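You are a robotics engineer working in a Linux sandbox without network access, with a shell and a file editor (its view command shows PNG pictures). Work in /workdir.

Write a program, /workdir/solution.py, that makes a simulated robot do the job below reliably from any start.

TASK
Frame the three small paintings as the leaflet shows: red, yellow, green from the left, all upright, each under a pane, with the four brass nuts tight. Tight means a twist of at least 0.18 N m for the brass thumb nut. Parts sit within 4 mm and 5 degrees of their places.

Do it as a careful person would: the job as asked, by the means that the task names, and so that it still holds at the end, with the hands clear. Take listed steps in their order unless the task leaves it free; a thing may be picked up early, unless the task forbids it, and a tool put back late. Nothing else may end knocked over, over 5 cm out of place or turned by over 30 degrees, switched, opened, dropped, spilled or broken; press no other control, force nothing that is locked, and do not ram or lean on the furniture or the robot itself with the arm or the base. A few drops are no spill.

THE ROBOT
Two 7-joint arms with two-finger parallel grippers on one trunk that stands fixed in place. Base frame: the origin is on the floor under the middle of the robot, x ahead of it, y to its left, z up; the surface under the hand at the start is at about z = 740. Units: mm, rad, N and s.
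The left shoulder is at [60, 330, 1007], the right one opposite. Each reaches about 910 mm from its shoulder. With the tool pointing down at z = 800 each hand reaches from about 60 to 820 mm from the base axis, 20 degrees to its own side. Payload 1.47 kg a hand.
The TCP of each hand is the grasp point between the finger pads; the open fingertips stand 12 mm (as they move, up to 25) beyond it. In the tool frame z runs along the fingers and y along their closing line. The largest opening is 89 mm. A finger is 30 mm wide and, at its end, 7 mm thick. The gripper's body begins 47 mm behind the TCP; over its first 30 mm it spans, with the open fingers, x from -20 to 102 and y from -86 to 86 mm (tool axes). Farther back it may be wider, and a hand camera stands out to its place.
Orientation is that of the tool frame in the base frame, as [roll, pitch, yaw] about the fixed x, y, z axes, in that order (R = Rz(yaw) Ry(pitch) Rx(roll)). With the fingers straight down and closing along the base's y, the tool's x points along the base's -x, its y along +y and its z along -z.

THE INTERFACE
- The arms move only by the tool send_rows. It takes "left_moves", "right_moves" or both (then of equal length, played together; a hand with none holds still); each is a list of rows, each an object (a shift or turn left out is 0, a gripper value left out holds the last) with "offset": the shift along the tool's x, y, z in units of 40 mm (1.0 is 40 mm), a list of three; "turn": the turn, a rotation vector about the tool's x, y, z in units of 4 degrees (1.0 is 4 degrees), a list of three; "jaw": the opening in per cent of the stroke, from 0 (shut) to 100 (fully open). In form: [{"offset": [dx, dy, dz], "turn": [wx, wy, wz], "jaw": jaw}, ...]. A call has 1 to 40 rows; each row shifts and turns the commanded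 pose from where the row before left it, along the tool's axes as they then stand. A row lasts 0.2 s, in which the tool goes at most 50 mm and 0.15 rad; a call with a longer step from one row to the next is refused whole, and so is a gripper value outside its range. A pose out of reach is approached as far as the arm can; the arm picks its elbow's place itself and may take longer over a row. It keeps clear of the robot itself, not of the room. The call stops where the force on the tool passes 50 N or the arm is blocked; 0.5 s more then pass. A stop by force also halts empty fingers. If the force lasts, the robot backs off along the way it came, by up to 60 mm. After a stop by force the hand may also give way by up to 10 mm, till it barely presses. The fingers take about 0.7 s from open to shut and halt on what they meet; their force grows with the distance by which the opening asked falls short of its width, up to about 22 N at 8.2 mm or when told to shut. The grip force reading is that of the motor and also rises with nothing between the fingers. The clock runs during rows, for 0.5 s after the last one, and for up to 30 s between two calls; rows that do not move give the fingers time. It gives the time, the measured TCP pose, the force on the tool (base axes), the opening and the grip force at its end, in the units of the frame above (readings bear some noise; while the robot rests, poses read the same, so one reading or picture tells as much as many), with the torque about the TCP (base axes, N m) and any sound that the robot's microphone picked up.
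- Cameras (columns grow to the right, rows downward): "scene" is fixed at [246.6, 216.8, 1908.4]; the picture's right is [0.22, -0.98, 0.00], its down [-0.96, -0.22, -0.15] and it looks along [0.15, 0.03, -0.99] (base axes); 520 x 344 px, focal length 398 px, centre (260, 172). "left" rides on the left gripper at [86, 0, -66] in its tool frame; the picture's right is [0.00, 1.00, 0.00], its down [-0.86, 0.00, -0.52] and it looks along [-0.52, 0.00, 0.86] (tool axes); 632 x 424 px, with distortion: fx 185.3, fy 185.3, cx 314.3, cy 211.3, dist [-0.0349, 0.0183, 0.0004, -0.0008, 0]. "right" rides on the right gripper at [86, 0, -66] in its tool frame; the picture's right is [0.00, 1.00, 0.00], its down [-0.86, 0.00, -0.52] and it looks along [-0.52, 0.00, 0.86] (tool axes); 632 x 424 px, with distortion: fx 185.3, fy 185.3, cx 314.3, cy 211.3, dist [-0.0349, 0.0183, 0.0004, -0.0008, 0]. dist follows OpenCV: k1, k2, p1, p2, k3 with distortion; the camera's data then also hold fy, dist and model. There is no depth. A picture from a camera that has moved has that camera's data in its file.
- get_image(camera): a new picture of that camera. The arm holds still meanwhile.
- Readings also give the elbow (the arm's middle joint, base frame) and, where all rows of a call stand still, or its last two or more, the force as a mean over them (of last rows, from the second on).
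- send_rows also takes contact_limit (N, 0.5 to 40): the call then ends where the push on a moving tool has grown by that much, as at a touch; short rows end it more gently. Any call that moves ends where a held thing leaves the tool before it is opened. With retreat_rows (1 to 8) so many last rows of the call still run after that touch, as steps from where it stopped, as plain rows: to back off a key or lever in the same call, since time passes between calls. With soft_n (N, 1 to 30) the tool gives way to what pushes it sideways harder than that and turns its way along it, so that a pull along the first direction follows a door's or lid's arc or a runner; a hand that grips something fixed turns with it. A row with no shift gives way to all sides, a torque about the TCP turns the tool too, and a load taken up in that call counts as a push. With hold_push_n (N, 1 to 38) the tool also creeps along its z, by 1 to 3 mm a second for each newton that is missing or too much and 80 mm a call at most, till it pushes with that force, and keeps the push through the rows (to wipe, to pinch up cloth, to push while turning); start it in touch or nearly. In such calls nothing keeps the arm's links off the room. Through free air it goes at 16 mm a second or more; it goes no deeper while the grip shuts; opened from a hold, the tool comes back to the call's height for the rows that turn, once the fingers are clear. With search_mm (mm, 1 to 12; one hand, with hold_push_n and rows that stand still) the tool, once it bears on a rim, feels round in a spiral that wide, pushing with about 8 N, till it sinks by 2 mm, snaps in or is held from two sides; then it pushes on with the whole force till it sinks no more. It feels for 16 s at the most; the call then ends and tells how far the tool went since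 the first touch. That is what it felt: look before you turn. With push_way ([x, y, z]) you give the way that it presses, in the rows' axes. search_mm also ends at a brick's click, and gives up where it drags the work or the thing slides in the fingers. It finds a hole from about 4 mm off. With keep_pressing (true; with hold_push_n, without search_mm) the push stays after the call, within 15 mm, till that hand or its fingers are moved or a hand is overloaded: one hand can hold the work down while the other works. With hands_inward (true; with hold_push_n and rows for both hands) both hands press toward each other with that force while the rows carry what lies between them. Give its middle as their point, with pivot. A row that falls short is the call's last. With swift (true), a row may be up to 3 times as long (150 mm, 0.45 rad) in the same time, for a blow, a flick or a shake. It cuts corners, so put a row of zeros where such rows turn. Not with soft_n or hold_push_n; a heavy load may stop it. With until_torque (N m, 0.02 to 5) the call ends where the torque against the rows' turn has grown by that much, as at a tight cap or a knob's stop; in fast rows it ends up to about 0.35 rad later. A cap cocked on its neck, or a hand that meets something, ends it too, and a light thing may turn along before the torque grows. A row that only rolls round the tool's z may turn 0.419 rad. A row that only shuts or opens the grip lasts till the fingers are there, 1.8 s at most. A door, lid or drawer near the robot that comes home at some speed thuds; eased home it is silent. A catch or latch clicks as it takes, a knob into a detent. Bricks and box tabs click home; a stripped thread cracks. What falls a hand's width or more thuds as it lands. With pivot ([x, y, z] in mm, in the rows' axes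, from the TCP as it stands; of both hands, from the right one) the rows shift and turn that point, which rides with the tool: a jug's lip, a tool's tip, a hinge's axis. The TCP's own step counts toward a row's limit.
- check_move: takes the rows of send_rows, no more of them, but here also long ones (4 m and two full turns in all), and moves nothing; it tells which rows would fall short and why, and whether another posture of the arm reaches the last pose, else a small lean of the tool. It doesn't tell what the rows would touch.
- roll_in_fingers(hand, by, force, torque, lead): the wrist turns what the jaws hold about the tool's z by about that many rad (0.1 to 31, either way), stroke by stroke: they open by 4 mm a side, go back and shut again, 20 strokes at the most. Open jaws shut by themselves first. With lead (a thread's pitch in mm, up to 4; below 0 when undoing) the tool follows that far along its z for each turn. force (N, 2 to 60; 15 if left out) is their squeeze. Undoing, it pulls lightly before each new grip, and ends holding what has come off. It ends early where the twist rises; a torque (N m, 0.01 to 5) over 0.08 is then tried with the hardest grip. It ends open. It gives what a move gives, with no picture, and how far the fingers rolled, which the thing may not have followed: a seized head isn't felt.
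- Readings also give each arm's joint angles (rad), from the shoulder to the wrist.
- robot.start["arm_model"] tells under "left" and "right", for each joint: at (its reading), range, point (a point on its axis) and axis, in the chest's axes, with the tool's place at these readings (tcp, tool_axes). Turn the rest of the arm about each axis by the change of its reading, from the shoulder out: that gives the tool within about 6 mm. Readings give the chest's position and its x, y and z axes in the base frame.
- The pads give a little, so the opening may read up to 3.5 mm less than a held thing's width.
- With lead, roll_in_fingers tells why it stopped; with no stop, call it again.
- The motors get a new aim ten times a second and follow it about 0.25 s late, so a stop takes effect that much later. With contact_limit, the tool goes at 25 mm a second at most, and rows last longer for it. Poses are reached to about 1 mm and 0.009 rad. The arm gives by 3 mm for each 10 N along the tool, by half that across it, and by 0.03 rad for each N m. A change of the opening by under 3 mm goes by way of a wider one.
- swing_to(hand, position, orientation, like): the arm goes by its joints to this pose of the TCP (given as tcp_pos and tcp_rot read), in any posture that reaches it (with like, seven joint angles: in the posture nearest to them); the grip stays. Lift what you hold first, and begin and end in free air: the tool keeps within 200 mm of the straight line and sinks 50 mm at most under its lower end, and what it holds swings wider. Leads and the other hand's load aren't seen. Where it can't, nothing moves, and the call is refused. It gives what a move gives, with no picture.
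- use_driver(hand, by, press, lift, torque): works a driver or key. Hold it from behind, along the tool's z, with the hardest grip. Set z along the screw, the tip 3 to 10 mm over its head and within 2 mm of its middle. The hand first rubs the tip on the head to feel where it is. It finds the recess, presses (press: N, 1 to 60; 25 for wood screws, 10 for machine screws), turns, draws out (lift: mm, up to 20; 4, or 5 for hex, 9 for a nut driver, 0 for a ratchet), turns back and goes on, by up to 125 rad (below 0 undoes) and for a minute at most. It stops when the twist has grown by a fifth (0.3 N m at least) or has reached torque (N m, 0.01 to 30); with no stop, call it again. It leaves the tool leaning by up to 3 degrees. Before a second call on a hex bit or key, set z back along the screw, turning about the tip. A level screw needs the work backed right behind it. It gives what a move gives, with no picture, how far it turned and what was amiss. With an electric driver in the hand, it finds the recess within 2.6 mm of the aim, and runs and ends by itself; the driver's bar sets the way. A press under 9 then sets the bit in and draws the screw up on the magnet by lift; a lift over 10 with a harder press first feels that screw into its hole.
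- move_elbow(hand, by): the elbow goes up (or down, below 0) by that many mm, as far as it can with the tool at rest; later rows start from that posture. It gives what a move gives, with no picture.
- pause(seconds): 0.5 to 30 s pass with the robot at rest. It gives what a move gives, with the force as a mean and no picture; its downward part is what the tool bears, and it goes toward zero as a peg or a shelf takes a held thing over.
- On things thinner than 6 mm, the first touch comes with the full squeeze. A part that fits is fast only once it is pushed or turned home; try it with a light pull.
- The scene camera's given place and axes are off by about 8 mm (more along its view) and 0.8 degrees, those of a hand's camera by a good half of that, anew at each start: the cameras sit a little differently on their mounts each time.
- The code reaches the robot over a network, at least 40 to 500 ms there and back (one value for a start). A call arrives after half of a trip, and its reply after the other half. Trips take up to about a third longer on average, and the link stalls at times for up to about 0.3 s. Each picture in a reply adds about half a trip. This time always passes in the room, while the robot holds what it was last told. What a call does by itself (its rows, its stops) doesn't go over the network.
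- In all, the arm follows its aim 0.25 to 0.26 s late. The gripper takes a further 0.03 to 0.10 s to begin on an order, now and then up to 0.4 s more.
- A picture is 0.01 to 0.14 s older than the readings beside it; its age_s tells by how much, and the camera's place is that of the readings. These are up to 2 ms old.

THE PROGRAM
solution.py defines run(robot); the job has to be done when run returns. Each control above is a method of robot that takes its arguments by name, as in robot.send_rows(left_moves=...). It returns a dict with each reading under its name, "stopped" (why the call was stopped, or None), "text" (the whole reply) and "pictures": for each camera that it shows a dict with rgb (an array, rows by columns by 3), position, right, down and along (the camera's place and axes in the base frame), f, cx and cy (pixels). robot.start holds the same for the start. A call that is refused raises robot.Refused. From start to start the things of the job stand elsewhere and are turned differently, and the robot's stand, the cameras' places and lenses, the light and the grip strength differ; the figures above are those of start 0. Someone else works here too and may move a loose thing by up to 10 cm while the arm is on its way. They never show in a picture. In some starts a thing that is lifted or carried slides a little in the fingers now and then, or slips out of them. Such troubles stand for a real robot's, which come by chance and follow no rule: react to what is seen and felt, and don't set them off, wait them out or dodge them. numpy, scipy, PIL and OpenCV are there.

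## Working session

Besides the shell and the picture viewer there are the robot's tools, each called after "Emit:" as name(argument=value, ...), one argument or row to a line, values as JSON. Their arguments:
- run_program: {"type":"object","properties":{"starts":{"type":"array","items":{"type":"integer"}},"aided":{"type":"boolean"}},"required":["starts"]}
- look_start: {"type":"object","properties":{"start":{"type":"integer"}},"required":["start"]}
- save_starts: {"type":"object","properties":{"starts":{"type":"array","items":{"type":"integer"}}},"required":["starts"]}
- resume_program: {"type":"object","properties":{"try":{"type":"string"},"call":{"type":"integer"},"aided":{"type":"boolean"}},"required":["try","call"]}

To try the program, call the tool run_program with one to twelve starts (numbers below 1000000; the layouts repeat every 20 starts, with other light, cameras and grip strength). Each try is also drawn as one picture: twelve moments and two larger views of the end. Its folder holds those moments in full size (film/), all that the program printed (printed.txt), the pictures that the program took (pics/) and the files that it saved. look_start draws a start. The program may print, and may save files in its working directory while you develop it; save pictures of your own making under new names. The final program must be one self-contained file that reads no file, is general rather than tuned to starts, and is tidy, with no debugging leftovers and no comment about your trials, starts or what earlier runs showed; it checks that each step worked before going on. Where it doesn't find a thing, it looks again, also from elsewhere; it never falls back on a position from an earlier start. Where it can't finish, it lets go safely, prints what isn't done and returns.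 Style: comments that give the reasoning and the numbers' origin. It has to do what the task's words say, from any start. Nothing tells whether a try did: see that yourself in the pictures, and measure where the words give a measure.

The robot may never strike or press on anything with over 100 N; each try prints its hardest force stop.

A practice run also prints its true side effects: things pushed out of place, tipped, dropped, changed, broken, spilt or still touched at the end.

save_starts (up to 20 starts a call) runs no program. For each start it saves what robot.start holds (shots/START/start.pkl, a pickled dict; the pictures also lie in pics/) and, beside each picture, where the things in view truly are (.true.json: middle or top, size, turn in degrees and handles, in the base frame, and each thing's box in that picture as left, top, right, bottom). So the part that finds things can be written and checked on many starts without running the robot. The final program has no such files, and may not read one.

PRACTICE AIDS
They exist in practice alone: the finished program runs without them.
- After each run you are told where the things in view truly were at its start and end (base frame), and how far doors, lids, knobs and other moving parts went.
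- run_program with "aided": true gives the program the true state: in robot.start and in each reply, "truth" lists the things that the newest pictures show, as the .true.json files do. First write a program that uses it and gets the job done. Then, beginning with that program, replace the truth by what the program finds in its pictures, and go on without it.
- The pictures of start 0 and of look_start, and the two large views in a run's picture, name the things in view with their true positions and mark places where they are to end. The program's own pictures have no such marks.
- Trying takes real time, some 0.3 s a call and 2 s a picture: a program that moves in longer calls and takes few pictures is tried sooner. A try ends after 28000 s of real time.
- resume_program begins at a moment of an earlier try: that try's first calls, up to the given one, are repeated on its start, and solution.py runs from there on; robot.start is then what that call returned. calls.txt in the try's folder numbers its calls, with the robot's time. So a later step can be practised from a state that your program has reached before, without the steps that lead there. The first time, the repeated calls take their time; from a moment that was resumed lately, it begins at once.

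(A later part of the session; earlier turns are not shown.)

```bash
cd /workdir && cat src/e*.py src/f*.py
```

```text
# ---------------------------------------------------------------------------
# One arm
# ---------------------------------------------------------------------------

STROKE = 88.7
SAFE = TABLE + 70            # nothing on the table is higher than a nut resting on a stud (63)
GUARD = 8.0                  # N at which a move below that height ends: far above the sensor's noise
# From the arm's model: the wrist's bending joint lies behind the TCP and beside the tool's axis.
# Upper arm and forearm are cranked: their lengths from joint to joint, and their cranks in rad.
WRIST_BACK, WRIST_ASIDE = 247.0, 76.0
UPPER_ARM, FOREARM = (297.7, 0.177), (351.2, 0.223)
REACH = 636.0                # the two are 649 together; the rest is kept to correct with
WRIST_RANGE = 140.0          # the last joint ends at 175, and the elbow's swing takes up to 30 of that


def tool_pose(place, yaw, tilt=(0, 0, 0)):
    """The tool pointing down; at yaw 0 its camera is towards -x, at 180 towards +x."""
    return pose(place, yaw, tilt) @ DOWN


def jaw_row(opening):
    return {'jaw': min(100.0, 100 * opening / STROKE)}


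def finger_points(width):
    """Points on the outside of both fingers and their links, in the tool's axes."""
    tip = fingertip(width)
    return np.array([(x, side * (width / 2 + y), tip - back) for side in (-1, 1) for x in (-15, 0, 15)
                     for y, back in ((0, 0), (7, 0), (11, 15), (22, 33), (42, 60))])


def finger_ends(width):
    """The middles of the two fingertips as they come down beside something of this width."""
    return np.array([(0, side * (width / 2 + 10), fingertip(width)) for side in (-1, 1)])


# The camera's housing, the gripper's body, and the wrist, which matters when the tool leans far.
BODY_POINTS = np.array([(x, side * y, z) for side in (-1, 1) for x, y, z in (
    (104, 24, -47), (104, 24, -90), (45, 70, -90), (-40, 70, -90), (-50, 45, -170), (-120, 45, -WRIST_BACK))])


class Hand:
    """Every move is worked out from the measured pose, so the arm's errors do not add up."""

    def __init__(self, robot, side):
        self.robot, self.side, self.reply = robot, side, robot.start
        self.outward = 1 if side == 'left' else -1
        self.shoulder = np.array(robot.start['chest position']) + (60, 330 * self.outward, 0)
        self.camera = Camera()
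        self.part = None         # what it holds ...
        self.held = None         # ... that part's pose in the tool's axes ...
        self.grip_width = None   # ... and the opening that it was gripped with

    def read(self, name):
        return self.reply[f'{self.side}_{name}']

    def tool(self):
        tool = pose(self.read('tcp_pos'))
        tool[:3, :3] = Rotation.from_euler('xyz', self.read('tcp_rot')).as_matrix()
        return tool

    def bearing(self, tool):
        x, y, _ = apply(tool, (0, 0, -WRIST_BACK)) - self.shoulder
        return np.degrees(np.arctan2(y, x))

    def wrist(self, tool):
        """About how far the last joint is from the middle of its range at this pose."""
        return (yaw_of(tool @ DOWN) - self.bearing(tool)) % 360 - 180

    def stretch(self, tool):
        """How far the forearm's end must be from the shoulder."""
        way = apply(tool, (0, 0, -WRIST_BACK)) - self.shoulder
        along = way @ tool[:3, 2]
        return np.hypot(np.linalg.norm(way - along * tool[:3, 2]) - WRIST_ASIDE, along)

    def within_reach(self, tool):
        """The same pose, drawn towards the shoulder as far as it takes."""
        inward = unit((self.shoulder - tool[:3, 3]) * (1, 1, 0))
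        for _ in range(200):
            if self.stretch(tool) <= REACH:
                break
            tool = pose(4 * inward) @ tool
        return tool

    def outline(self):
        """Points on the gripper and on what it holds, in the tool's axes."""
        points = [finger_points(self.read('width')), BODY_POINTS]
        if self.part:
            points.append(corners(self.held, self.part.shape.solid))
        return np.vstack(points)

    def line(self, start, goal, step=45.0, unwound=None):
        """Poses from start to goal, a row apart. The yaw goes the way that the last joint can."""
        yaws = [self.bearing(tool) + 180 + self.wrist(tool) for tool in (start, goal)]
        if unwound is not None:
            yaws[0] += 360 * np.round((unwound - self.wrist(start)) / 360)
        ends = np.array([np.r_[tool[:3, 3], yaw, tilt_of(tool @ DOWN)] for tool, yaw in zip((start, goal), yaws)])
        way = ends[1] - ends[0]
        count = int(max(np.linalg.norm(way[:3]) / step, (abs(way[3]) + np.linalg.norm(way[4:])) / 8)) + 1
        return [tool_pose(at[:3], at[3], at[4:]) for at in np.linspace(*ends, count + 1)[1:]]

    def unwound_wrist(self):
        """wrist() as the arm stands; near half a turn only the joint's reading tells which way round it is."""
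        wrist, joint = self.wrist(self.tool()), self.outward * np.degrees(self.read('joint angles')[6])
        return wrist + 360 * np.round((joint - wrist) / 360)

    def twist(self):
        """How far the upper arm is rolled out of the upright plane through shoulder and hand."""
        return abs(np.degrees(self.read('joint angles')[2]))

    def untwist(self):
        """Swing the elbow back into that plane; left to drift, it runs the first joint into its stop."""
        tool = self.tool()
        x, y, height = apply(tool, (0, 0, -WRIST_BACK)) - self.shoulder
        out = np.hypot(x, y) - WRIST_ASIDE
        (upper, upper_bend), (fore, fore_bend) = UPPER_ARM, FOREARM
        span = min(np.hypot(out, height), upper + fore - 1)
        lift = np.arctan2(out, height) - np.arccos((upper ** 2 + span ** 2 - fore ** 2) / (2 * upper * span)) - upper_bend
        bend = np.arccos((span ** 2 - upper ** 2 - fore ** 2) / (2 * upper * fore)) + upper_bend + fore_bend
        roll = self.outward * np.radians(self.unwound_wrist())
        like = [-self.outward * np.arctan2(y, x), lift, 0, bend, 0, np.pi - lift - bend, roll]
        try:
            self.reply = self.robot.swing_to(
                hand=self.side, position=tool[:3, 3].tolist(), like=[float(angle) for angle in like],
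                orientation=Rotation.from_matrix(tool[:3, :3]).as_euler('xyz').tolist())
        except self.robot.Refused:
            return               # the next journey tries again from another place
        self.check_hold()

    def send(self, rows, **options):
        """Play rows; tells whether they were stopped."""
        for first in range(0, len(rows), 40):
            self.reply = self.robot.send_rows(**{self.side + '_moves': rows[first:first + 40]}, **options)
            if self.reply['stopped']:
                break
        self.check_hold()
        return self.reply['stopped']

    def check_hold(self):
        stopped = self.reply['stopped']
        if self.part and ('left the tool' in (stopped or '') or self.read('width') < self.grip_width - 4):
            part, self.part = self.part, None
            part.falls_from(self.tool() @ self.held)
            raise Trouble(f'the {part.shape.name} slipped out of the {self.side} hand')

    def follow(self, path, opening=None, rest=2, **options):
        """Go through poses that should be free. The arm creeps on for a while, hence the rows of rest."""
        rows, last = [], self.tool()
        for tool in path:
            step = inverse(last) @ tool
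            rows.append({'offset': (step[:3, 3] / 40).tolist(), 'turn': (turn_of(step) / 4).tolist()})
            last = tool
        if opening is not None:
            rows[0].update(jaw_row(opening))
        if self.send(rows + [{}] * rest, **options):
            raise Trouble(f'the {self.side} hand met something on its way')
        if np.linalg.norm(self.tool()[:3, 3] - last[:3, 3]) > 15:
            raise Trouble(f'the {self.side} hand fell short of where it was sent')

    def go(self, goal, step=45.0, rest=2, **options):
        self.follow(self.line(self.tool(), goal, step), rest=rest, **options)

    def rise(self, by):
        if by > 0:
            self.go(pose(by * UP) @ self.tool(), step=15.0, rest=0)

    def align(self, goal, points, level, height, tries=8):
        """Correct until the points (tool axes) are all where they should be, within these two tolerances.

        Each move ends with a new error of its own, so only part of what is left is corrected.
        """
        for attempt in range(tries):
            tool = self.tool()
            miss = apply(goal, points) - apply(tool, points)
            worst = max(np.linalg.norm(miss[:, :2], axis=1).max() / level, abs(miss[:, 2].mean()) / height)
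            if worst < 1 + attempt / tries:
                return
            error, gain = inverse(tool) @ goal, 0.9 if abs(miss).max() > 2.5 else 0.65
            self.follow([tool @ pose(gain * error[:3, 3], tilt=gain * turn_of(error))], rest=1, contact_limit=GUARD)

    def feel(self, way, force):
        """Move by way (base axes) until the push has grown by force; gives how much of it was left."""
        start, length = self.tool(), np.linalg.norm(way)
        count = int(length / (1.5 if length < 12 else 3.0)) + 1
        self.send([{'offset': (start[:3, :3].T @ way / count / 40).tolist()}] * count, contact_limit=force)
        return length - (self.tool()[:3, 3] - start[:3, 3]) @ way / length

    def jaw(self, opening):
        self.send([jaw_row(opening)])

    def release(self):
        """Open a little: the fingers are still beside the part, and maybe beside others."""
        part, self.part = self.part, None
        part.pose = self.tool() @ self.held
        self.jaw(self.grip_width + 12)

    def tips(self):
        """The height of the lowest fingertip."""
        return apply(self.tool(), finger_points(self.read('width')))[:, 2].min()

    def view(self):
        picture = self.robot.get_image(camera=self.side)['pictures'][self.side]
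        return View(picture, self.camera, self.tool(), self.read('width'))
# ---------------------------------------------------------------------------
# What is known of the table, and plans that fit into it
# ---------------------------------------------------------------------------

AREA = (180, -640), (960, 900)       # the part of the room that the hands can reach, and a little more


class Part:
    def __init__(self, shape, where):
        self.shape, self.pose = shape, where
        self.bumps = []          # where the fingertips were when they met something beside it


class Seat:
    """Where a part belongs, in the frame's axes.

    entry   the height of the part's underside at which it first meets a rim or a stud
    lean_to   the way in which it may be pushed for its neighbours to have room
    """

    def __init__(self, shape, place, yaw, entry, lean_to=(0, 0, 0)):
        self.shape, self.pose, self.entry, self.lean_to = shape, pose(place, yaw), entry, np.array(lean_to)

    def goals(self, frame):
        return [frame @ self.pose @ pose(yaw=turn) for turn in self.shape.turns]

    def holds(self, frame, where):
        """Is a part at this pose in the seat, or can it be brought in without lifting it?"""
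        if self.shape is NUT:
            return apart(frame @ self.pose, where) < 4
        # The play allows about 2 mm at the corners. A plate that hangs on its pocket's rim can be pushed in.
        leeway = (5, 5, 12) if self.shape.holds is PLATE_HOLDS else (3.5, 3.5, 2.5)
        mine = corners(where, self.shape.solid)
        return any(np.all(abs(corners(goal, self.shape.solid) - mine) < leeway) for goal in self.goals(frame))


# The leaflet's steps. Seen with the paintings upright, the frame's x runs to the right.
STEPS = [
    [Seat(shape, (k * PITCH, 0, POCKET_FLOOR), 0, FRAME_TOP) for k, shape in zip((-1, 0, 1), PAINTINGS)],
    [Seat(PANE, (k * PITCH, 0, POCKET_FLOOR + 6), 0, FRAME_TOP) for k in (-1, 0, 1)],
    [Seat(MOUNT, (0, 0, FRAME_TOP), 0, STUD_TOP)],
    [Seat(SHORT_RAIL, (k * 133, 0, MOUNT_TOP), 90, STUD_TOP, (k, 0, 0)) for k in (-1, 1)],
    [Seat(LONG_RAIL, (0, k * 60, MOUNT_TOP), 0, STUD_TOP - 7, (0, k, 0)) for k in (-1, 1)],
    [Seat(NUT, (x, y, RAIL_TOP), 0, STUD_TOP) for x, y in STUDS],
]


class Grip:
    """A way to hold a shape: the tool's pose in the part's axes."""

    def __init__(self, shape, rank, flip, lean):
        x, y, yaw, self.width = shape.holds[rank]
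        self.lean = lean
        self.tool = (pose((x, y, shape.size[2] - shape.depth), yaw + flip) @ pose(tilt=(0, lean, 0))
                     @ tool_pose(fingertip(self.width) * UP, 0))
        # A long rail's end shows in the picture only if it is the near one and lies under the camera.
        unseen_end = shape is LONG_RAIL and x * self.tool[0, 0] <= 0
        # A plate taken by its ends leaves the fingers little room, so that is the last resort.
        self.cost = 0.03 * np.hypot(x, y) + abs(lean) / 4 + 3 * unseen_end + 13 * (self.width > 70)


@functools.cache
def grips_of(shape):
    # A part may be fetched with the tool leaning, which reaches 4 mm farther for each degree.
    leans = (0, -10, 10, -20, 20) if shape.holds is PLATE_HOLDS else (0,) if shape is FRAME else (0, -10, 10)
    return [Grip(shape, *way) for way in itertools.product(range(len(shape.holds)), (0, 180), leans)]


class Move:
    """One hand takes a part to a goal: its seat, or (seat None) a place to be picked up from again."""

    def __init__(self, cost, hand=None, grip=None, goal=None, seat=None):
        self.cost, self.hand, self.grip, self.goal, self.seat = cost, hand, grip, goal, seat


def cheapest(moves):
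    return min(moves, key=lambda move: move.cost, default=Move(np.inf))


def clearance(points, where, solid):
    local = apply(inverse(where), points)
    return np.linalg.norm(np.maximum(np.maximum(solid[0] - local, local - solid[1]), 0), axis=1).min()


class Room:
    def __init__(self, hands):
        self.hands = hands
        self.frame = self.leaflet = None
        self.loose = []          # parts that were seen lying about
        self.filled = []         # seats that have their part
        self.rests = []          # level places that a part was taken from
        self.sweeps = {}         # what seat_cost has worked out for nuts
        self.sheet = self.bare = self.rim = None     # the table from above, its free cells, its outline

    def has(self, shape):
        return any(seat.shape is shape for seat in self.filled)

    def on_studs(self):
        return [seat for seat in self.filled if seat.pose[2, 3] >= FRAME_TOP]

    def covers(self, but=None):
        """The rails and nuts that are in place, as things that stand in a camera's way."""
        return [(self.frame @ seat.pose, seat.shape.solid) for seat in self.on_studs()
                if seat is not but and seat.shape is not MOUNT]

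    def bare_edges(self):
        """The frame's own edges. In a filled pocket the plate's edge shows better, and would pass for the rim."""
        outline, *pockets = FRAME.edges
        return [outline] + [pocket for pocket, seat in zip(pockets, STEPS[0]) if seat not in self.filled]

    def landmarks(self):
        """Edges that have no play on the frame: its studs, the nuts on them, and its own while they show."""
        stud = [stud_edges(RAIL_TOP if self.has(SHORT_RAIL) else MOUNT_TOP)]
        marks = [] if self.has(MOUNT) else self.bare_edges()
        for seat in STEPS[-1]:
            place = seat.pose[:3, 3]
            marks += ([edges.shifted(place) for edges in NUT.edges] if seat in self.filled
                      else [edges.shifted(place * (1, 1, 0)) for edges in stud])
        return marks

    def seat_of(self, part):
        """The seat that a loose part has got into by itself, or without all having gone to plan."""
        return next((seat for step in STEPS for seat in step if seat.shape is part.shape
                     and seat not in self.filled and seat.holds(self.frame, part.pose)), None)

    def is_built_in(self, shape, where):
        """Is what looks like a loose part there one that is in its place already?"""
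        middle = apply(where, [shape.size[2] / 2 * UP])
        return any(clearance(middle, self.frame @ seat.pose, seat.shape.solid) < 2
                   for seat in self.filled if seat.shape.colour == shape.colour)

    def frame_solids(self):
        top = max([FRAME_TOP] + [seat.pose[2, 3] + seat.shape.size[2] for seat in self.filled])
        return [box(290, 144, 0, top)] + [box(6, 6, 0, STUD_TOP, x, y) for x, y in STUDS]

    def clear_of_furniture(self, points):
        """Clear of the leaflet, and of the robot's stand with the feet of the arms?"""
        if self.leaflet is not None and clearance(points, self.leaflet, LEAFLET + [[-10, 0, 0], [0, 0, 0]]) == 0:
            return False
        return points[:, 0].min() > 135

    def pose_cost(self, hand, tool, width):
        """Infinite if the hand cannot work at this pose; above zero near its limits."""
        stretch = max(hand.stretch(tool), hand.stretch(pose(50 * UP) @ tool))
        wrist = abs(hand.wrist(tool)) + lean_of(tool @ DOWN) * 0.7
        if stretch > REACH or wrist > WRIST_RANGE:
            return np.inf
        if not self.clear_of_furniture(apply(tool, np.vstack([finger_points(width + 14), BODY_POINTS]))):
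            return np.inf
        return max(0, stretch - REACH + 12) / 6 + max(0, wrist - 100) / 20

    def grip_cost(self, hand, part, where, grip):
        """The same for gripping a part at `where`, with the room that the fingers have there."""
        tool = where @ grip.tool
        cost = grip.cost + self.pose_cost(hand, tool, grip.width)
        if np.isinf(cost):
            return cost
        points = apply(tool, np.vstack([finger_points(grip.width + 14), BODY_POINTS]))
        others = [(other.pose, other.shape.solid) for other in self.loose if other is not part]
        others += [(self.frame, solid) for solid in self.frame_solids()]
        gap = min(clearance(points, *other) for other in others)
        tips = apply(tool, finger_ends(grip.width))
        cost += sum(8 * ramp(np.linalg.norm(tips[:, None] - bump, axis=2).min(), 45, 15) for bump in part.bumps)
        return cost + max(0, 6 - gap) * 1.5 + max(0, TABLE - points[:, 2].min())

    def seat_cost(self, hand, goal, grip, shape):
        """The same for putting a part into its seat; a nut is turned there in strokes of 140 degrees."""
        tool = goal @ grip.tool
        if shape is not NUT:
            return self.pose_cost(hand, tool, grip.width)
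        key = hand, tuple(tool.round(3).flat)        # a nut's many grips and turns come to a few tool poses
        if key not in self.sweeps:
            sweep = (self.pose_cost(hand, tool @ pose(yaw=turn), grip.width) for turn in range(0, 141, 20))
            self.sweeps[key] = max(sweep) if hand.wrist(tool) > 0 else np.inf
        return self.sweeps[key]

    def seat_costs(self, seat, frame):
        """For each hand and grip the best way to seat the part."""
        return [cheapest(Move(self.seat_cost(hand, goal, grip, seat.shape), hand, grip, goal, seat)
                         for goal in seat.goals(frame))
                for hand in self.hands for grip in grips_of(seat.shape) if not grip.lean]

    def moves_from(self, part, where, endings):
        for end in endings:
            if np.isfinite(end.cost):
                yield Move(end.cost + self.grip_cost(end.hand, part, where, end.grip),
                           end.hand, end.grip, end.goal, end.seat)

    def direct(self, part, seat):
        return cheapest(self.moves_from(part, part.pose, self.seat_costs(seat, self.frame)))

    def free_cells(self, but=None):
        free = self.bare.copy()
        for where, solid in [(part.pose, part.shape.solid) for part in self.loose if part is not but]:
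            free[self.sheet.polygon(corners(where, solid + [[-6], [6]]))] = 0
        return free

    def resting_places(self, part, keep_free):
        """Level poses at which the part can be put down, the nearest to both arms first."""
        free = self.free_cells(but=part)
        free[self.sheet.polygon(corners(self.frame, FRAME.solid + [[-12], [12]]))] = 0
        if keep_free is not None:
            free[self.sheet.polygon(keep_free)] = 0
        length, width, _ = part.shape.size
        # The fingers need 16 mm on the two sides that they hold; elsewhere 6 will do.
        length, width = (length + 32, width + 12) if part.shape.holds[0][2] else (length + 12, width + 32)
        places = []
        for yaw in range(0, 180, 30):
            score, _ = self.sheet.match([free], lambda x, y: 1.0 * within(x, y, length, width),
                                        np.hypot(length, width) / 2, [yaw])
            # The middle of a free patch is safer than its edge, so the patches are thinned first.
            fits = (score > 0.999).astype(np.uint8)
            depth = cv2.distanceTransform(fits, cv2.DIST_L2, 3)
            fits = (depth > 0) & (depth >= np.minimum(cv2.dilate(depth, np.ones((9, 9), np.uint8)), 4))
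            _, first = np.unique(self.sheet.points[fits] // 24, axis=0, return_index=True)
            places += [pose(point, yaw) for point in self.sheet.points[fits][first]]
        if keep_free is None:
            places += [rest.pose for rest in self.rests if np.array_equal(rest.shape.size[:2], part.shape.size[:2])
                       and all(apart(rest.pose, other.pose) > 70 for other in self.loose)]
        middle = pose((470, 0, 0))
        return sorted(places, key=lambda where: apart(where, middle) + 0.3 * apart(where, part.pose))

    def by_way_of_table(self, part, seat, starts=None, keep_free=None):
        """The best move to a resting place from which the part can then be seated.

        starts limits the hands and grips, as for a part that is already held.
        """
        starts = starts or [Move(self.grip_cost(hand, part, part.pose, grip), hand, grip)
                            for hand in self.hands for grip in grips_of(part.shape)]
        starts = sorted((move for move in starts if np.isfinite(move.cost)), key=lambda move: move.cost)[:8]
        endings = self.seat_costs(seat, self.frame) if seat else []
        found = []
        for place in self.resting_places(part, keep_free):
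            for where in (place, place @ pose(yaw=180)):
                move = cheapest(Move(start.cost + self.grip_cost(start.hand, part, where, start.grip),
                                     start.hand, start.grip, where) for start in starts)
                if seat and np.isfinite(move.cost):
                    move.cost += cheapest(self.moves_from(part, where, endings)).cost
                if np.isfinite(move.cost):
                    found.append(move)
            if len(found) > 24:
                break
        return cheapest(found)

    def plan(self, part, seat):
        move = self.direct(part, seat)
        if move.cost > 12:
            detour = self.by_way_of_table(part, seat)
            detour.cost += 12
            move = cheapest([move, detour])
        return move

    def workable(self, frame):
        """Can every empty seat be reached if the frame lies there? The nuts' are the hardest."""
        seats = [seat for step in STEPS[::-1] for seat in step if seat not in self.filled]
        return all(np.isfinite(cheapest(self.seat_costs(seat, frame)).cost) for seat in seats)

    def frame_shift(self):
        """The shortest slide of the frame over the bare table that makes it workable.

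        Gives the shift, the corners of the ground that it sweeps, and the loose parts in the way.
        """
        free = self.bare.copy()
        # Beside a part the table was hidden from the cameras for some 15 mm.
        for where, solid in [(part.pose, part.shape.solid) for part in self.loose] + [(self.frame, FRAME.solid)]:
            free[self.sheet.polygon(corners(where, solid + [[-16], [16]]))] = 1
        # It may overhang the table's edge by a little.
        free[self.sheet.polygon(widened(self.rim, 25)) & ~self.sheet.polygon(widened(self.rim, -8))] = 1
        options = []
        for shift in itertools.product(range(-130, 41, 10), range(-100, 101, 10), [0]):
            solid = FRAME.solid + [[-5], [5]]
            swept = np.vstack([corners(self.frame, solid), corners(pose(shift) @ self.frame, solid)])
            cells = self.sheet.polygon(swept)
            if np.count_nonzero(cells & (free == 0)) < 12:
                blocking = [part for part in self.loose
                            if (cells & self.sheet.polygon(corners(part.pose, part.shape.solid))).any()]
                options.append((np.linalg.norm(shift) + 80 * len(blocking), np.array(shift, float), swept, blocking))
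        for _, shift, swept, blocking in sorted(options, key=lambda option: option[0]):
            # 5 mm short of the aim must do too, for the frame gives a little in the fingers.
            if shift.any() and self.workable(pose(shift - 5 * unit(shift)) @ self.frame):
                return shift, swept, blocking
        raise Trouble('there is no place for the frame at which the hands reach all of it')


def widened(outline, by):
    """A convex outline with its corners moved out along both axes."""
    return outline + by * np.sign(outline - (outline.min(0) + outline.max(0)) / 2)
```

```bash
cd /workdir && cat src/g*.py
```

```text
# ---------------------------------------------------------------------------
# Going about and looking
# ---------------------------------------------------------------------------

def measure(shape, views, guess, screens):
    """The pose of a part near a rough one. Rails and nuts may lie aslant on a tray's rim."""
    tilts = [(0, 0, 0)]
    if shape.colour in ('wood', 'brass'):
        tilts += [(-20, 0, 0), (20, 0, 0)] + [(0, -20, 0), (0, 20, 0)] * (shape is NUT)
    middle, best = pose(shape.size[2] / 2 * UP), None
    for rise, tilt in itertools.product((0, -7, 7), tilts):
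        start = pose(rise * UP) @ guess @ middle @ pose(tilt=tilt) @ inverse(middle)
        fit = refine([Fit(shape.edges, start, LOOSE, screens)], views, (9, 6, 4, 2.5, 1.5, 1.0))
        if best is None or fit.support > best.support:
            best = fit
        if best.support > 0.88:
            break
    return best


def measure_held(shape, view, held, screens):
    """The pose of a part that was at `held` in the tool's axes, but may have slid since."""
    # Between the pads it can slide along x and z and turn about y; little else.
    turn = abs(held[:3, :3].T)
    belief = np.r_[turn @ (1.5, 0.3, 0.5), turn @ (0.7, 2, 0.7)]
    # The long edges agree wherever it has slid to, so the fit is begun at several places. Each try has
    # a handicap, for a wider search finds some more edges by chance.
    tries = [(0.05 * (x != 0), x, 1, (2.5, 2, 1.5, 1.0)) for x in (0, -3, 3, -6, 6, -9, 9)]
    tries.append((0.15, 0, 3, (10, 7, 4, 2.5, 1.5, 1.0)))
    fits = [(handicap, refine([Fit(shape.edges, view.tool @ pose((x, 0, 0)) @ held, belief * looseness, screens)],
                              [view], radii)) for handicap, x, looseness, radii in tries]
    return max(fits, key=lambda item: item[1].support - item[0])[1]


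def stood_upright(where, views):
    """The painting's pose with its y towards the top. All three show a pale plant whose leaves rise from the stem."""
    x, y = np.meshgrid(np.arange(-20.0, 21), np.arange(-32.0, 33))
    points, rising = apply(where, np.dstack([x, y, np.full_like(x, 6)])), 0.0
    for view in views:
        seen = cv2.erode(view.sees(points).astype(np.uint8), np.ones((5, 5), np.uint8))
        pale = cv2.GaussianBlur(log_colour(sample(view.image, view.project(points))[..., 2]), (0, 0), 1)
        upwards, across = np.gradient(pale)
        # Right of the stem, the edges of a rising leaf have slopes of opposite signs; left of it, of the same.
        rising -= (np.clip(x / 6, -1, 1) * upwards * across * seen * seen[::-1]).sum()
    return where if rising > 0 else where @ pose(yaw=180)


class Scout:
    """Moves the hands over the table and keeps the Room up to date."""

    def __init__(self, robot):
        self.robot = robot
        self.hands = self.left, self.right = Hand(robot, 'left'), Hand(robot, 'right')
        self.room = Room(self.hands)

    # -- getting about --

    def travel(self, hand, goal, opening=None):
        """Only one arm is over the work at a time."""
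        self.park(self.other(hand))
        self.move(hand, goal, opening)

    def move(self, hand, goal, opening):
        """Up to a safe height, across, and down to the goal; if need be by a way nearer to the robot."""
        outline = np.vstack([hand.outline(), finger_points(opening or hand.read('width'))])

        def lack(tool):
            return max(0.0, SAFE - apply(tool, outline)[:, 2].min())

        def raised(tool):
            return pose(lack(tool) * UP) @ tool

        def drawn_back(tool, by):
            return pose((-np.clip(tool[0, 3] - 380, 0, by), 0, 0)) @ tool

        if hand.twist() > 26 and apart(hand.tool(), goal) > 80:
            # A swing may dip by 50 mm on its way, and the end of a held rail by some more.
            hand.rise(lack(pose(-65 * UP) @ hand.tool()))
            hand.untwist()
        elif lack(hand.tool()) > 4:
            hand.rise(lack(hand.tool()))
        start, end, routes = hand.tool(), raised(goal), []
        for by in (0, 40, 80, 130, 190, 260):
            stations = [drawn_back(start, by), drawn_back(end, by), end] if by else [end]
            path = hand.line(start, stations[0], unwound=hand.unwound_wrist())
            for a, b in zip(stations, stations[1:]):
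                path += hand.line(a, b)
            path = [raised(tool) for tool in path]
            routes.append((sum(not self.room.clear_of_furniture(apply(tool, outline)) for tool in path), by, path))
            if routes[-1][0] == 0:
                break
        hand.follow(min(routes)[2], opening, rest=0 if lack(goal) else 2)
        if lack(goal):
            # A long move can end 5 mm off, so the way down is a move of its own.
            hand.go(goal, step=25.0)

    def park(self, hand):
        place = tool_pose((330, 560 * hand.outward, 980), 180)
        if apart(hand.tool(), place) > 30:
            self.move(hand, place, None if hand.part else STROKE)

    def other(self, hand):
        return self.right if hand is self.left else self.left

    def nearest_hand(self, where):
        return min(self.hands, key=lambda hand: np.linalg.norm(where[:3, 3] - hand.shoulder))

    def look(self, hand, tool):
        """A picture from as near to this pose as the arm's reach and the leaflet allow."""
        outline = hand.outline() if hand.part else np.vstack([finger_points(STROKE), BODY_POINTS])
        tool = hand.within_reach(pose(max(0.0, SAFE - apply(tool, outline)[:, 2].min()) * UP) @ tool)
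        way = (tool[:3, 3] - hand.shoulder) * (1, 1, 0)
        tool = pose(unit(way) * max(0.0, 190 - np.linalg.norm(way))) @ tool      # the elbow bends no further
        while tool[0, 3] > 400 and not self.room.clear_of_furniture(apply(tool, outline)):
            tool = pose((-10, 0, 0)) @ tool
        excess = hand.wrist(tool) - np.clip(hand.wrist(tool), -WRIST_RANGE, WRIST_RANGE)
        self.travel(hand, tool @ pose(yaw=excess), None if hand.part else STROKE)
        return hand.view()

    def look_from_both_sides(self, hand, shape, where, tool=None):
        """Two pictures 110 mm apart, from just high enough to show all of the part."""
        top = apply(where, shape.size[2] * UP)
        if tool is None:
            tool = min((tool_pose(top, yaw_of(where) + shape.view_yaw + flip) for flip in (0, 180)),
                       key=lambda tool: abs(hand.wrist(tool)))
        tool = tool_pose(top, yaw_of(tool @ DOWN))
        ahead = apply(inverse(tool), corners(where, shape.solid))[:, 0].max() * 0.45 - 45
        sides = [tool @ pose((ahead, side, -65 - 0.22 * shape.size.max())) for side in (-55, 55)]
        return [self.look(hand, side) for side in sorted(sides, key=lambda side: apart(side, hand.tool()))]

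    def touch(self, hand, where, headroom=7):
        """How high above the frame's underside the surface is that is expected at this tool pose."""
        opening = 14
        self.travel(hand, pose((fingertip(opening) + headroom + 7) * UP) @ where, opening)
        hand.align(pose((fingertip(opening) + headroom) * UP) @ where, [(0, 0, 0)], 2.0, 2.0)
        hand.feel(-(headroom + 7) * UP, 3)
        return hand.tips() - self.room.frame[2, 3]

    # -- the first look round --

    def survey(self):
        """Four pictures from high up show the whole table. Then the frame serves to check both cameras."""
        views = [self.look(hand, tool_pose((480, y, 1005), yaw)) for hand, y, yaw in (
            (self.right, -330, 270), (self.right, 20, 270), (self.left, 560, 90), (self.left, 200, 90))]
        self.map_table(views)
        _, frame = next(self.likely_places(FRAME, views, AREA, TABLE + FRAME_TOP, 3.0, 1))
        # The frame is the same both ways round; its top is taken to be the side away from the robot.
        self.room.frame = frame if frame[0, 1] > 0 else frame @ pose(yaw=180)
        self.room.leaflet = find_leaflet(views, self.room.frame)
        first_place = self.room.frame
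        self.feel_height(self.left, self.calibrate(self.left, LEVEL))
        # Both arms read true to well under a millimetre, so the second may lean on the first one's result.
        self.calibrate(self.right, (0.7, 0.7, 0.01, 0.01, 0.01, 0.2))
        self.map_table(views)
        self.room.leaflet = find_leaflet(views, first_place)
        # Long before short and paintings before nuts: the one could pass for the other.
        kit = [(painting, 1) for painting in PAINTINGS]
        for shape, count in kit + [(MOUNT, 1), (LONG_RAIL, 2), (SHORT_RAIL, 2), (NUT, 4), (PANE, 3)]:
            for _, where in self.likely_places(shape, views, AREA, shape.height, 2 if shape in (NUT, PANE) else 3, count):
                self.room.loose.append(Part(shape, stood_upright(where, views) if shape in PAINTINGS else where))

    def map_table(self, views):
        room = self.room
        room.sheet = Sheet(views, *AREA, TABLE, 2.0)
        room.bare = bare_table(room.sheet)
        count, labels, stats, _ = cv2.connectedComponentsWithStats(room.bare)
        large = np.isin(labels, [k for k in range(1, count) if stats[k, cv2.CC_STAT_AREA] > 1500])
        if not large.any():
            raise Trouble('the table is not to be seen')
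        room.rim = cv2.convexHull(room.sheet.points[large][:, :2].astype(np.float32))[:, 0]

    def likely_places(self, shape, views, area, height, step, count):
        """Candidates for a shape: on the table, and not where something else is known to be."""
        room = self.room
        # A strip of the wooden floor beside the table would pass for a rail.
        sheet = Sheet(views, *area, height, step, room.leaflet, widened(room.rim, 0 if shape.colour == 'wood' else 15))
        allowed = np.ones(sheet.points.shape[:2], bool)
        taken = [(part.pose, part.shape) for part in room.loose if part.shape is not shape]
        taken += [(room.frame @ seat.pose, seat.shape) for seat in room.filled
                  if shape is PANE or seat.shape.colour == shape.colour and shape is not MOUNT]
        for where, other in taken:
            allowed &= ~sheet.polygon(corners(where, other.solid + [[-2], [2]]))
        return candidates(shape, sheet, allowed, count)

    def calibrate(self, hand, belief):
        """Find how the camera sits on the hand, from pictures of the frame with the hand turned four ways."""
        for _ in range(3):
            centre = apply(self.room.frame, FRAME_TOP * UP)
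            bearing = hand.bearing(tool_pose(centre, 0))
            inward = pose(yaw=bearing)[:3, :3] @ (0, -25, 0)
            ways = [(90, (0, 0, 0)), (150, inward), (210, (0, -25, 0)), (270, (0, 0, 0))]
            ways.sort(key=lambda way: way[0] * -np.sign(hand.unwound_wrist()))
            views = [self.look(hand, tool_pose(centre, bearing + yaw, tilt) @ pose((-20, 0, -110))) for yaw, tilt in ways]
            hand.camera.correction = np.eye(4)
            fit = refine([Fit(FRAME.edges, self.room.frame, belief)], views, (12, 8, 6, 4, 2.5, 1.5, 1, 1), hand.camera)
            # Each picture must agree by itself, or the frame was moved in between.
            if all(support(FRAME.edges, fit.pose, view) > 0.45 for view in views) and fit.support > 0.6:
                self.room.frame = fit.pose
                return views
            hand.camera.correction = np.eye(4)
            self.search_frame(hand)
            belief = (10, 10, belief[2], 0.01, 0.01, 10)
        raise Trouble('the frame back is not to be found')

    def feel_height(self, hand, views):
        """Pictures hardly tell a lower frame from a higher camera; a touch on the frame's wall does."""
        room = self.room
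        tools = [room.frame @ tool_pose((x, y, FRAME_TOP), yaw) for x, y, *_ in FRAME.holds for yaw in (0, 180)]
        tool = min(tools, key=lambda tool: hand.stretch(tool) + abs(hand.wrist(tool)))
        error = self.touch(hand, tool) - FRAME_TOP
        if abs(error) < 3:
            fit = Fit(FRAME.edges, pose(error * UP) @ room.frame, SLIDING)
            room.frame = refine([fit], views, (4, 2.5, 1.5, 1, 1), hand.camera).pose

    # -- the frame --

    def track_frame(self, views, screens=(), leeway=0.5):
        """Correct the frame's pose by what is within 2.5 mm of where it should be; tells whether it is there.

        Mount and rails have play, so they only bear witness; the pose comes from the landmarks.
        """
        room, screens = self.room, list(screens)
        own = Fit(room.landmarks(), room.frame, (leeway, leeway, 0.01, 0.01, 0.01, 0.4 * leeway), screens)
        fits = [own] + [Fit(seat.shape.edges[:1], room.frame @ seat.pose, SEATED, screens + room.covers(but=seat))
                        for seat in room.on_studs() if seat.shape is not NUT]
        refine(fits, views, (2.5, 2.0, 1.5, 1.0))
        if sum(fit.count - 0.45 * fit.seen for fit in fits) <= 0 or own.count < max(6, 0.3 * own.seen):
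            return False
        room.frame = own.pose
        return True

    def locate_frame(self, hand):
        """Measure the frame from two pictures that show all of it."""
        room = self.room
        if hand.part and hand.part.shape.size[0] > 100:      # it would hide too much
            hand = self.other(hand)
        edges, lift = (MOUNT.edges, pose(FRAME_TOP * UP)) if room.has(MOUNT) else (room.bare_edges(), np.eye(4))
        for _ in range(3):
            views = self.look_from_both_sides(hand, FRAME, room.frame)
            rough = refine([Fit(edges, room.frame @ lift, SLIDING, room.covers())], views, (8, 6, 4, 2.5, 1.5, 1.0))
            if rough.support > 0.45:
                room.frame = rough.pose @ inverse(lift)
                if self.track_frame(views, leeway=2.0):
                    return
            self.search_frame(hand)
        raise Trouble('the frame back is not to be found')

    def search_frame(self, hand):
        """Find the frame roughly after it has been moved, looking from higher up and round about."""
        room = self.room
        shape, height = (MOUNT, MOUNT_TOP) if room.has(MOUNT) else (FRAME, FRAME_TOP)
        for aside in (0, 150, -150, 300, -300):
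            centre = apply(room.frame, height * UP) + (0, aside, 0)
            view = self.look(hand, tool_pose(centre, 180) @ pose((-20, 0, -220)))
            score, where = next(self.likely_places(shape, [view], (centre - 330, centre + 330), centre[2], 3.0, 1))
            if score > 0.6:
                yaw = yaw_of(room.frame) + (yaw_of(where) - yaw_of(room.frame) + 90) % 180 - 90
                room.frame = pose((*where[:2, 3], room.frame[2, 3]), yaw)
                return
        raise Trouble('the frame back is not to be found')

    # -- loose parts --

    def inspect(self, hand, part, tool=None):
        """Measure a part from close by; tells whether it is there, or near there."""
        shape, room = part.shape, self.room
        screens = [(other.pose, other.shape.solid) for other in room.loose
                   if other.shape.size[2] > 10 and other.shape is not shape]
        if shape is PANE:        # the sides of two that are in place would make up a third between them
            screens += [(room.frame @ seat.pose, PANE.solid) for seat in room.filled if seat.shape is PANE]

        def credible(fit):
            lowest = corners(fit.pose, shape.solid)[:, 2].min() - TABLE
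            return (fit.support > shape.least and fit.count > 36 and -3 < lowest < 60 and lean_of(fit.pose) < 48
                    and not room.is_built_in(shape, fit.pose))

        for _ in range(3):
            views = self.look_from_both_sides(hand, shape, part.pose, tool)
            top, span = apply(part.pose, shape.size[2] * UP), shape.size.max() / 2 + 130
            places = self.likely_places(shape, views, (top - span, top + span), top[2], 1.5 if span < 200 else 2.5, 4)
            guesses = sorted((where for score, where in places if score > 0.25), key=lambda where: apart(where, part.pose))
            fit = next(filter(credible, (measure(shape, views, where, screens) for where in [part.pose] + guesses[:2])), None)
            if fit is None:
                # What lies off the middle of these pictures is worth another look; what lies in it is not.
                if not guesses or apart(guesses[0], part.pose) < 25:
                    return False
                part.pose = guesses[0]
            else:
                moved, part.pose = apart(fit.pose, part.pose), fit.pose
                if moved < 25:
                    if shape in PAINTINGS:
                        part.pose = stood_upright(part.pose, views)
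                    room.loose = [other for other in room.loose
                                  if other is part or other.shape is not shape or apart(other.pose, part.pose) > 20]
                    return True
            tool = None
        return False

    def search(self, shape, near):
        """Look over the table, beginning at `near`, until a loose part of this shape is found."""
        room, tried, doubtful = self.room, [], []

        def found(where):
            if any(apart(where, other) < 25 for other in tried):
                return False
            tried.append(where)
            part = Part(shape, where)
            if self.inspect(self.nearest_hand(where), part):
                room.loose.append(part)
            return part in room.loose

        # The places overlap widely, for a pane shows only from 25 degrees or more beside the upright.
        spots = [pose((x, y, 0)) for x in (400, 620) for y in range(-420, 721, 190)]
        for spot in [near] + sorted(spots, key=lambda spot: apart(spot, near)):
            centre = np.r_[spot[:2, 3], shape.height]
            view = self.look(self.nearest_hand(spot), tool_pose(centre + (120 + shape.size.max() / 3) * UP, 180))
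            for score, where in self.likely_places(shape, [view], (centre - 300, centre + 300), centre[2], 2.0, 3):
                if score > shape.likely and found(where):
                    return
                doubtful.append((score, where))
        if not any(found(where) for _, where in sorted(doubtful, key=lambda item: -item[0])[:10]):
            raise Trouble(f'no {shape.name} is to be found')
```

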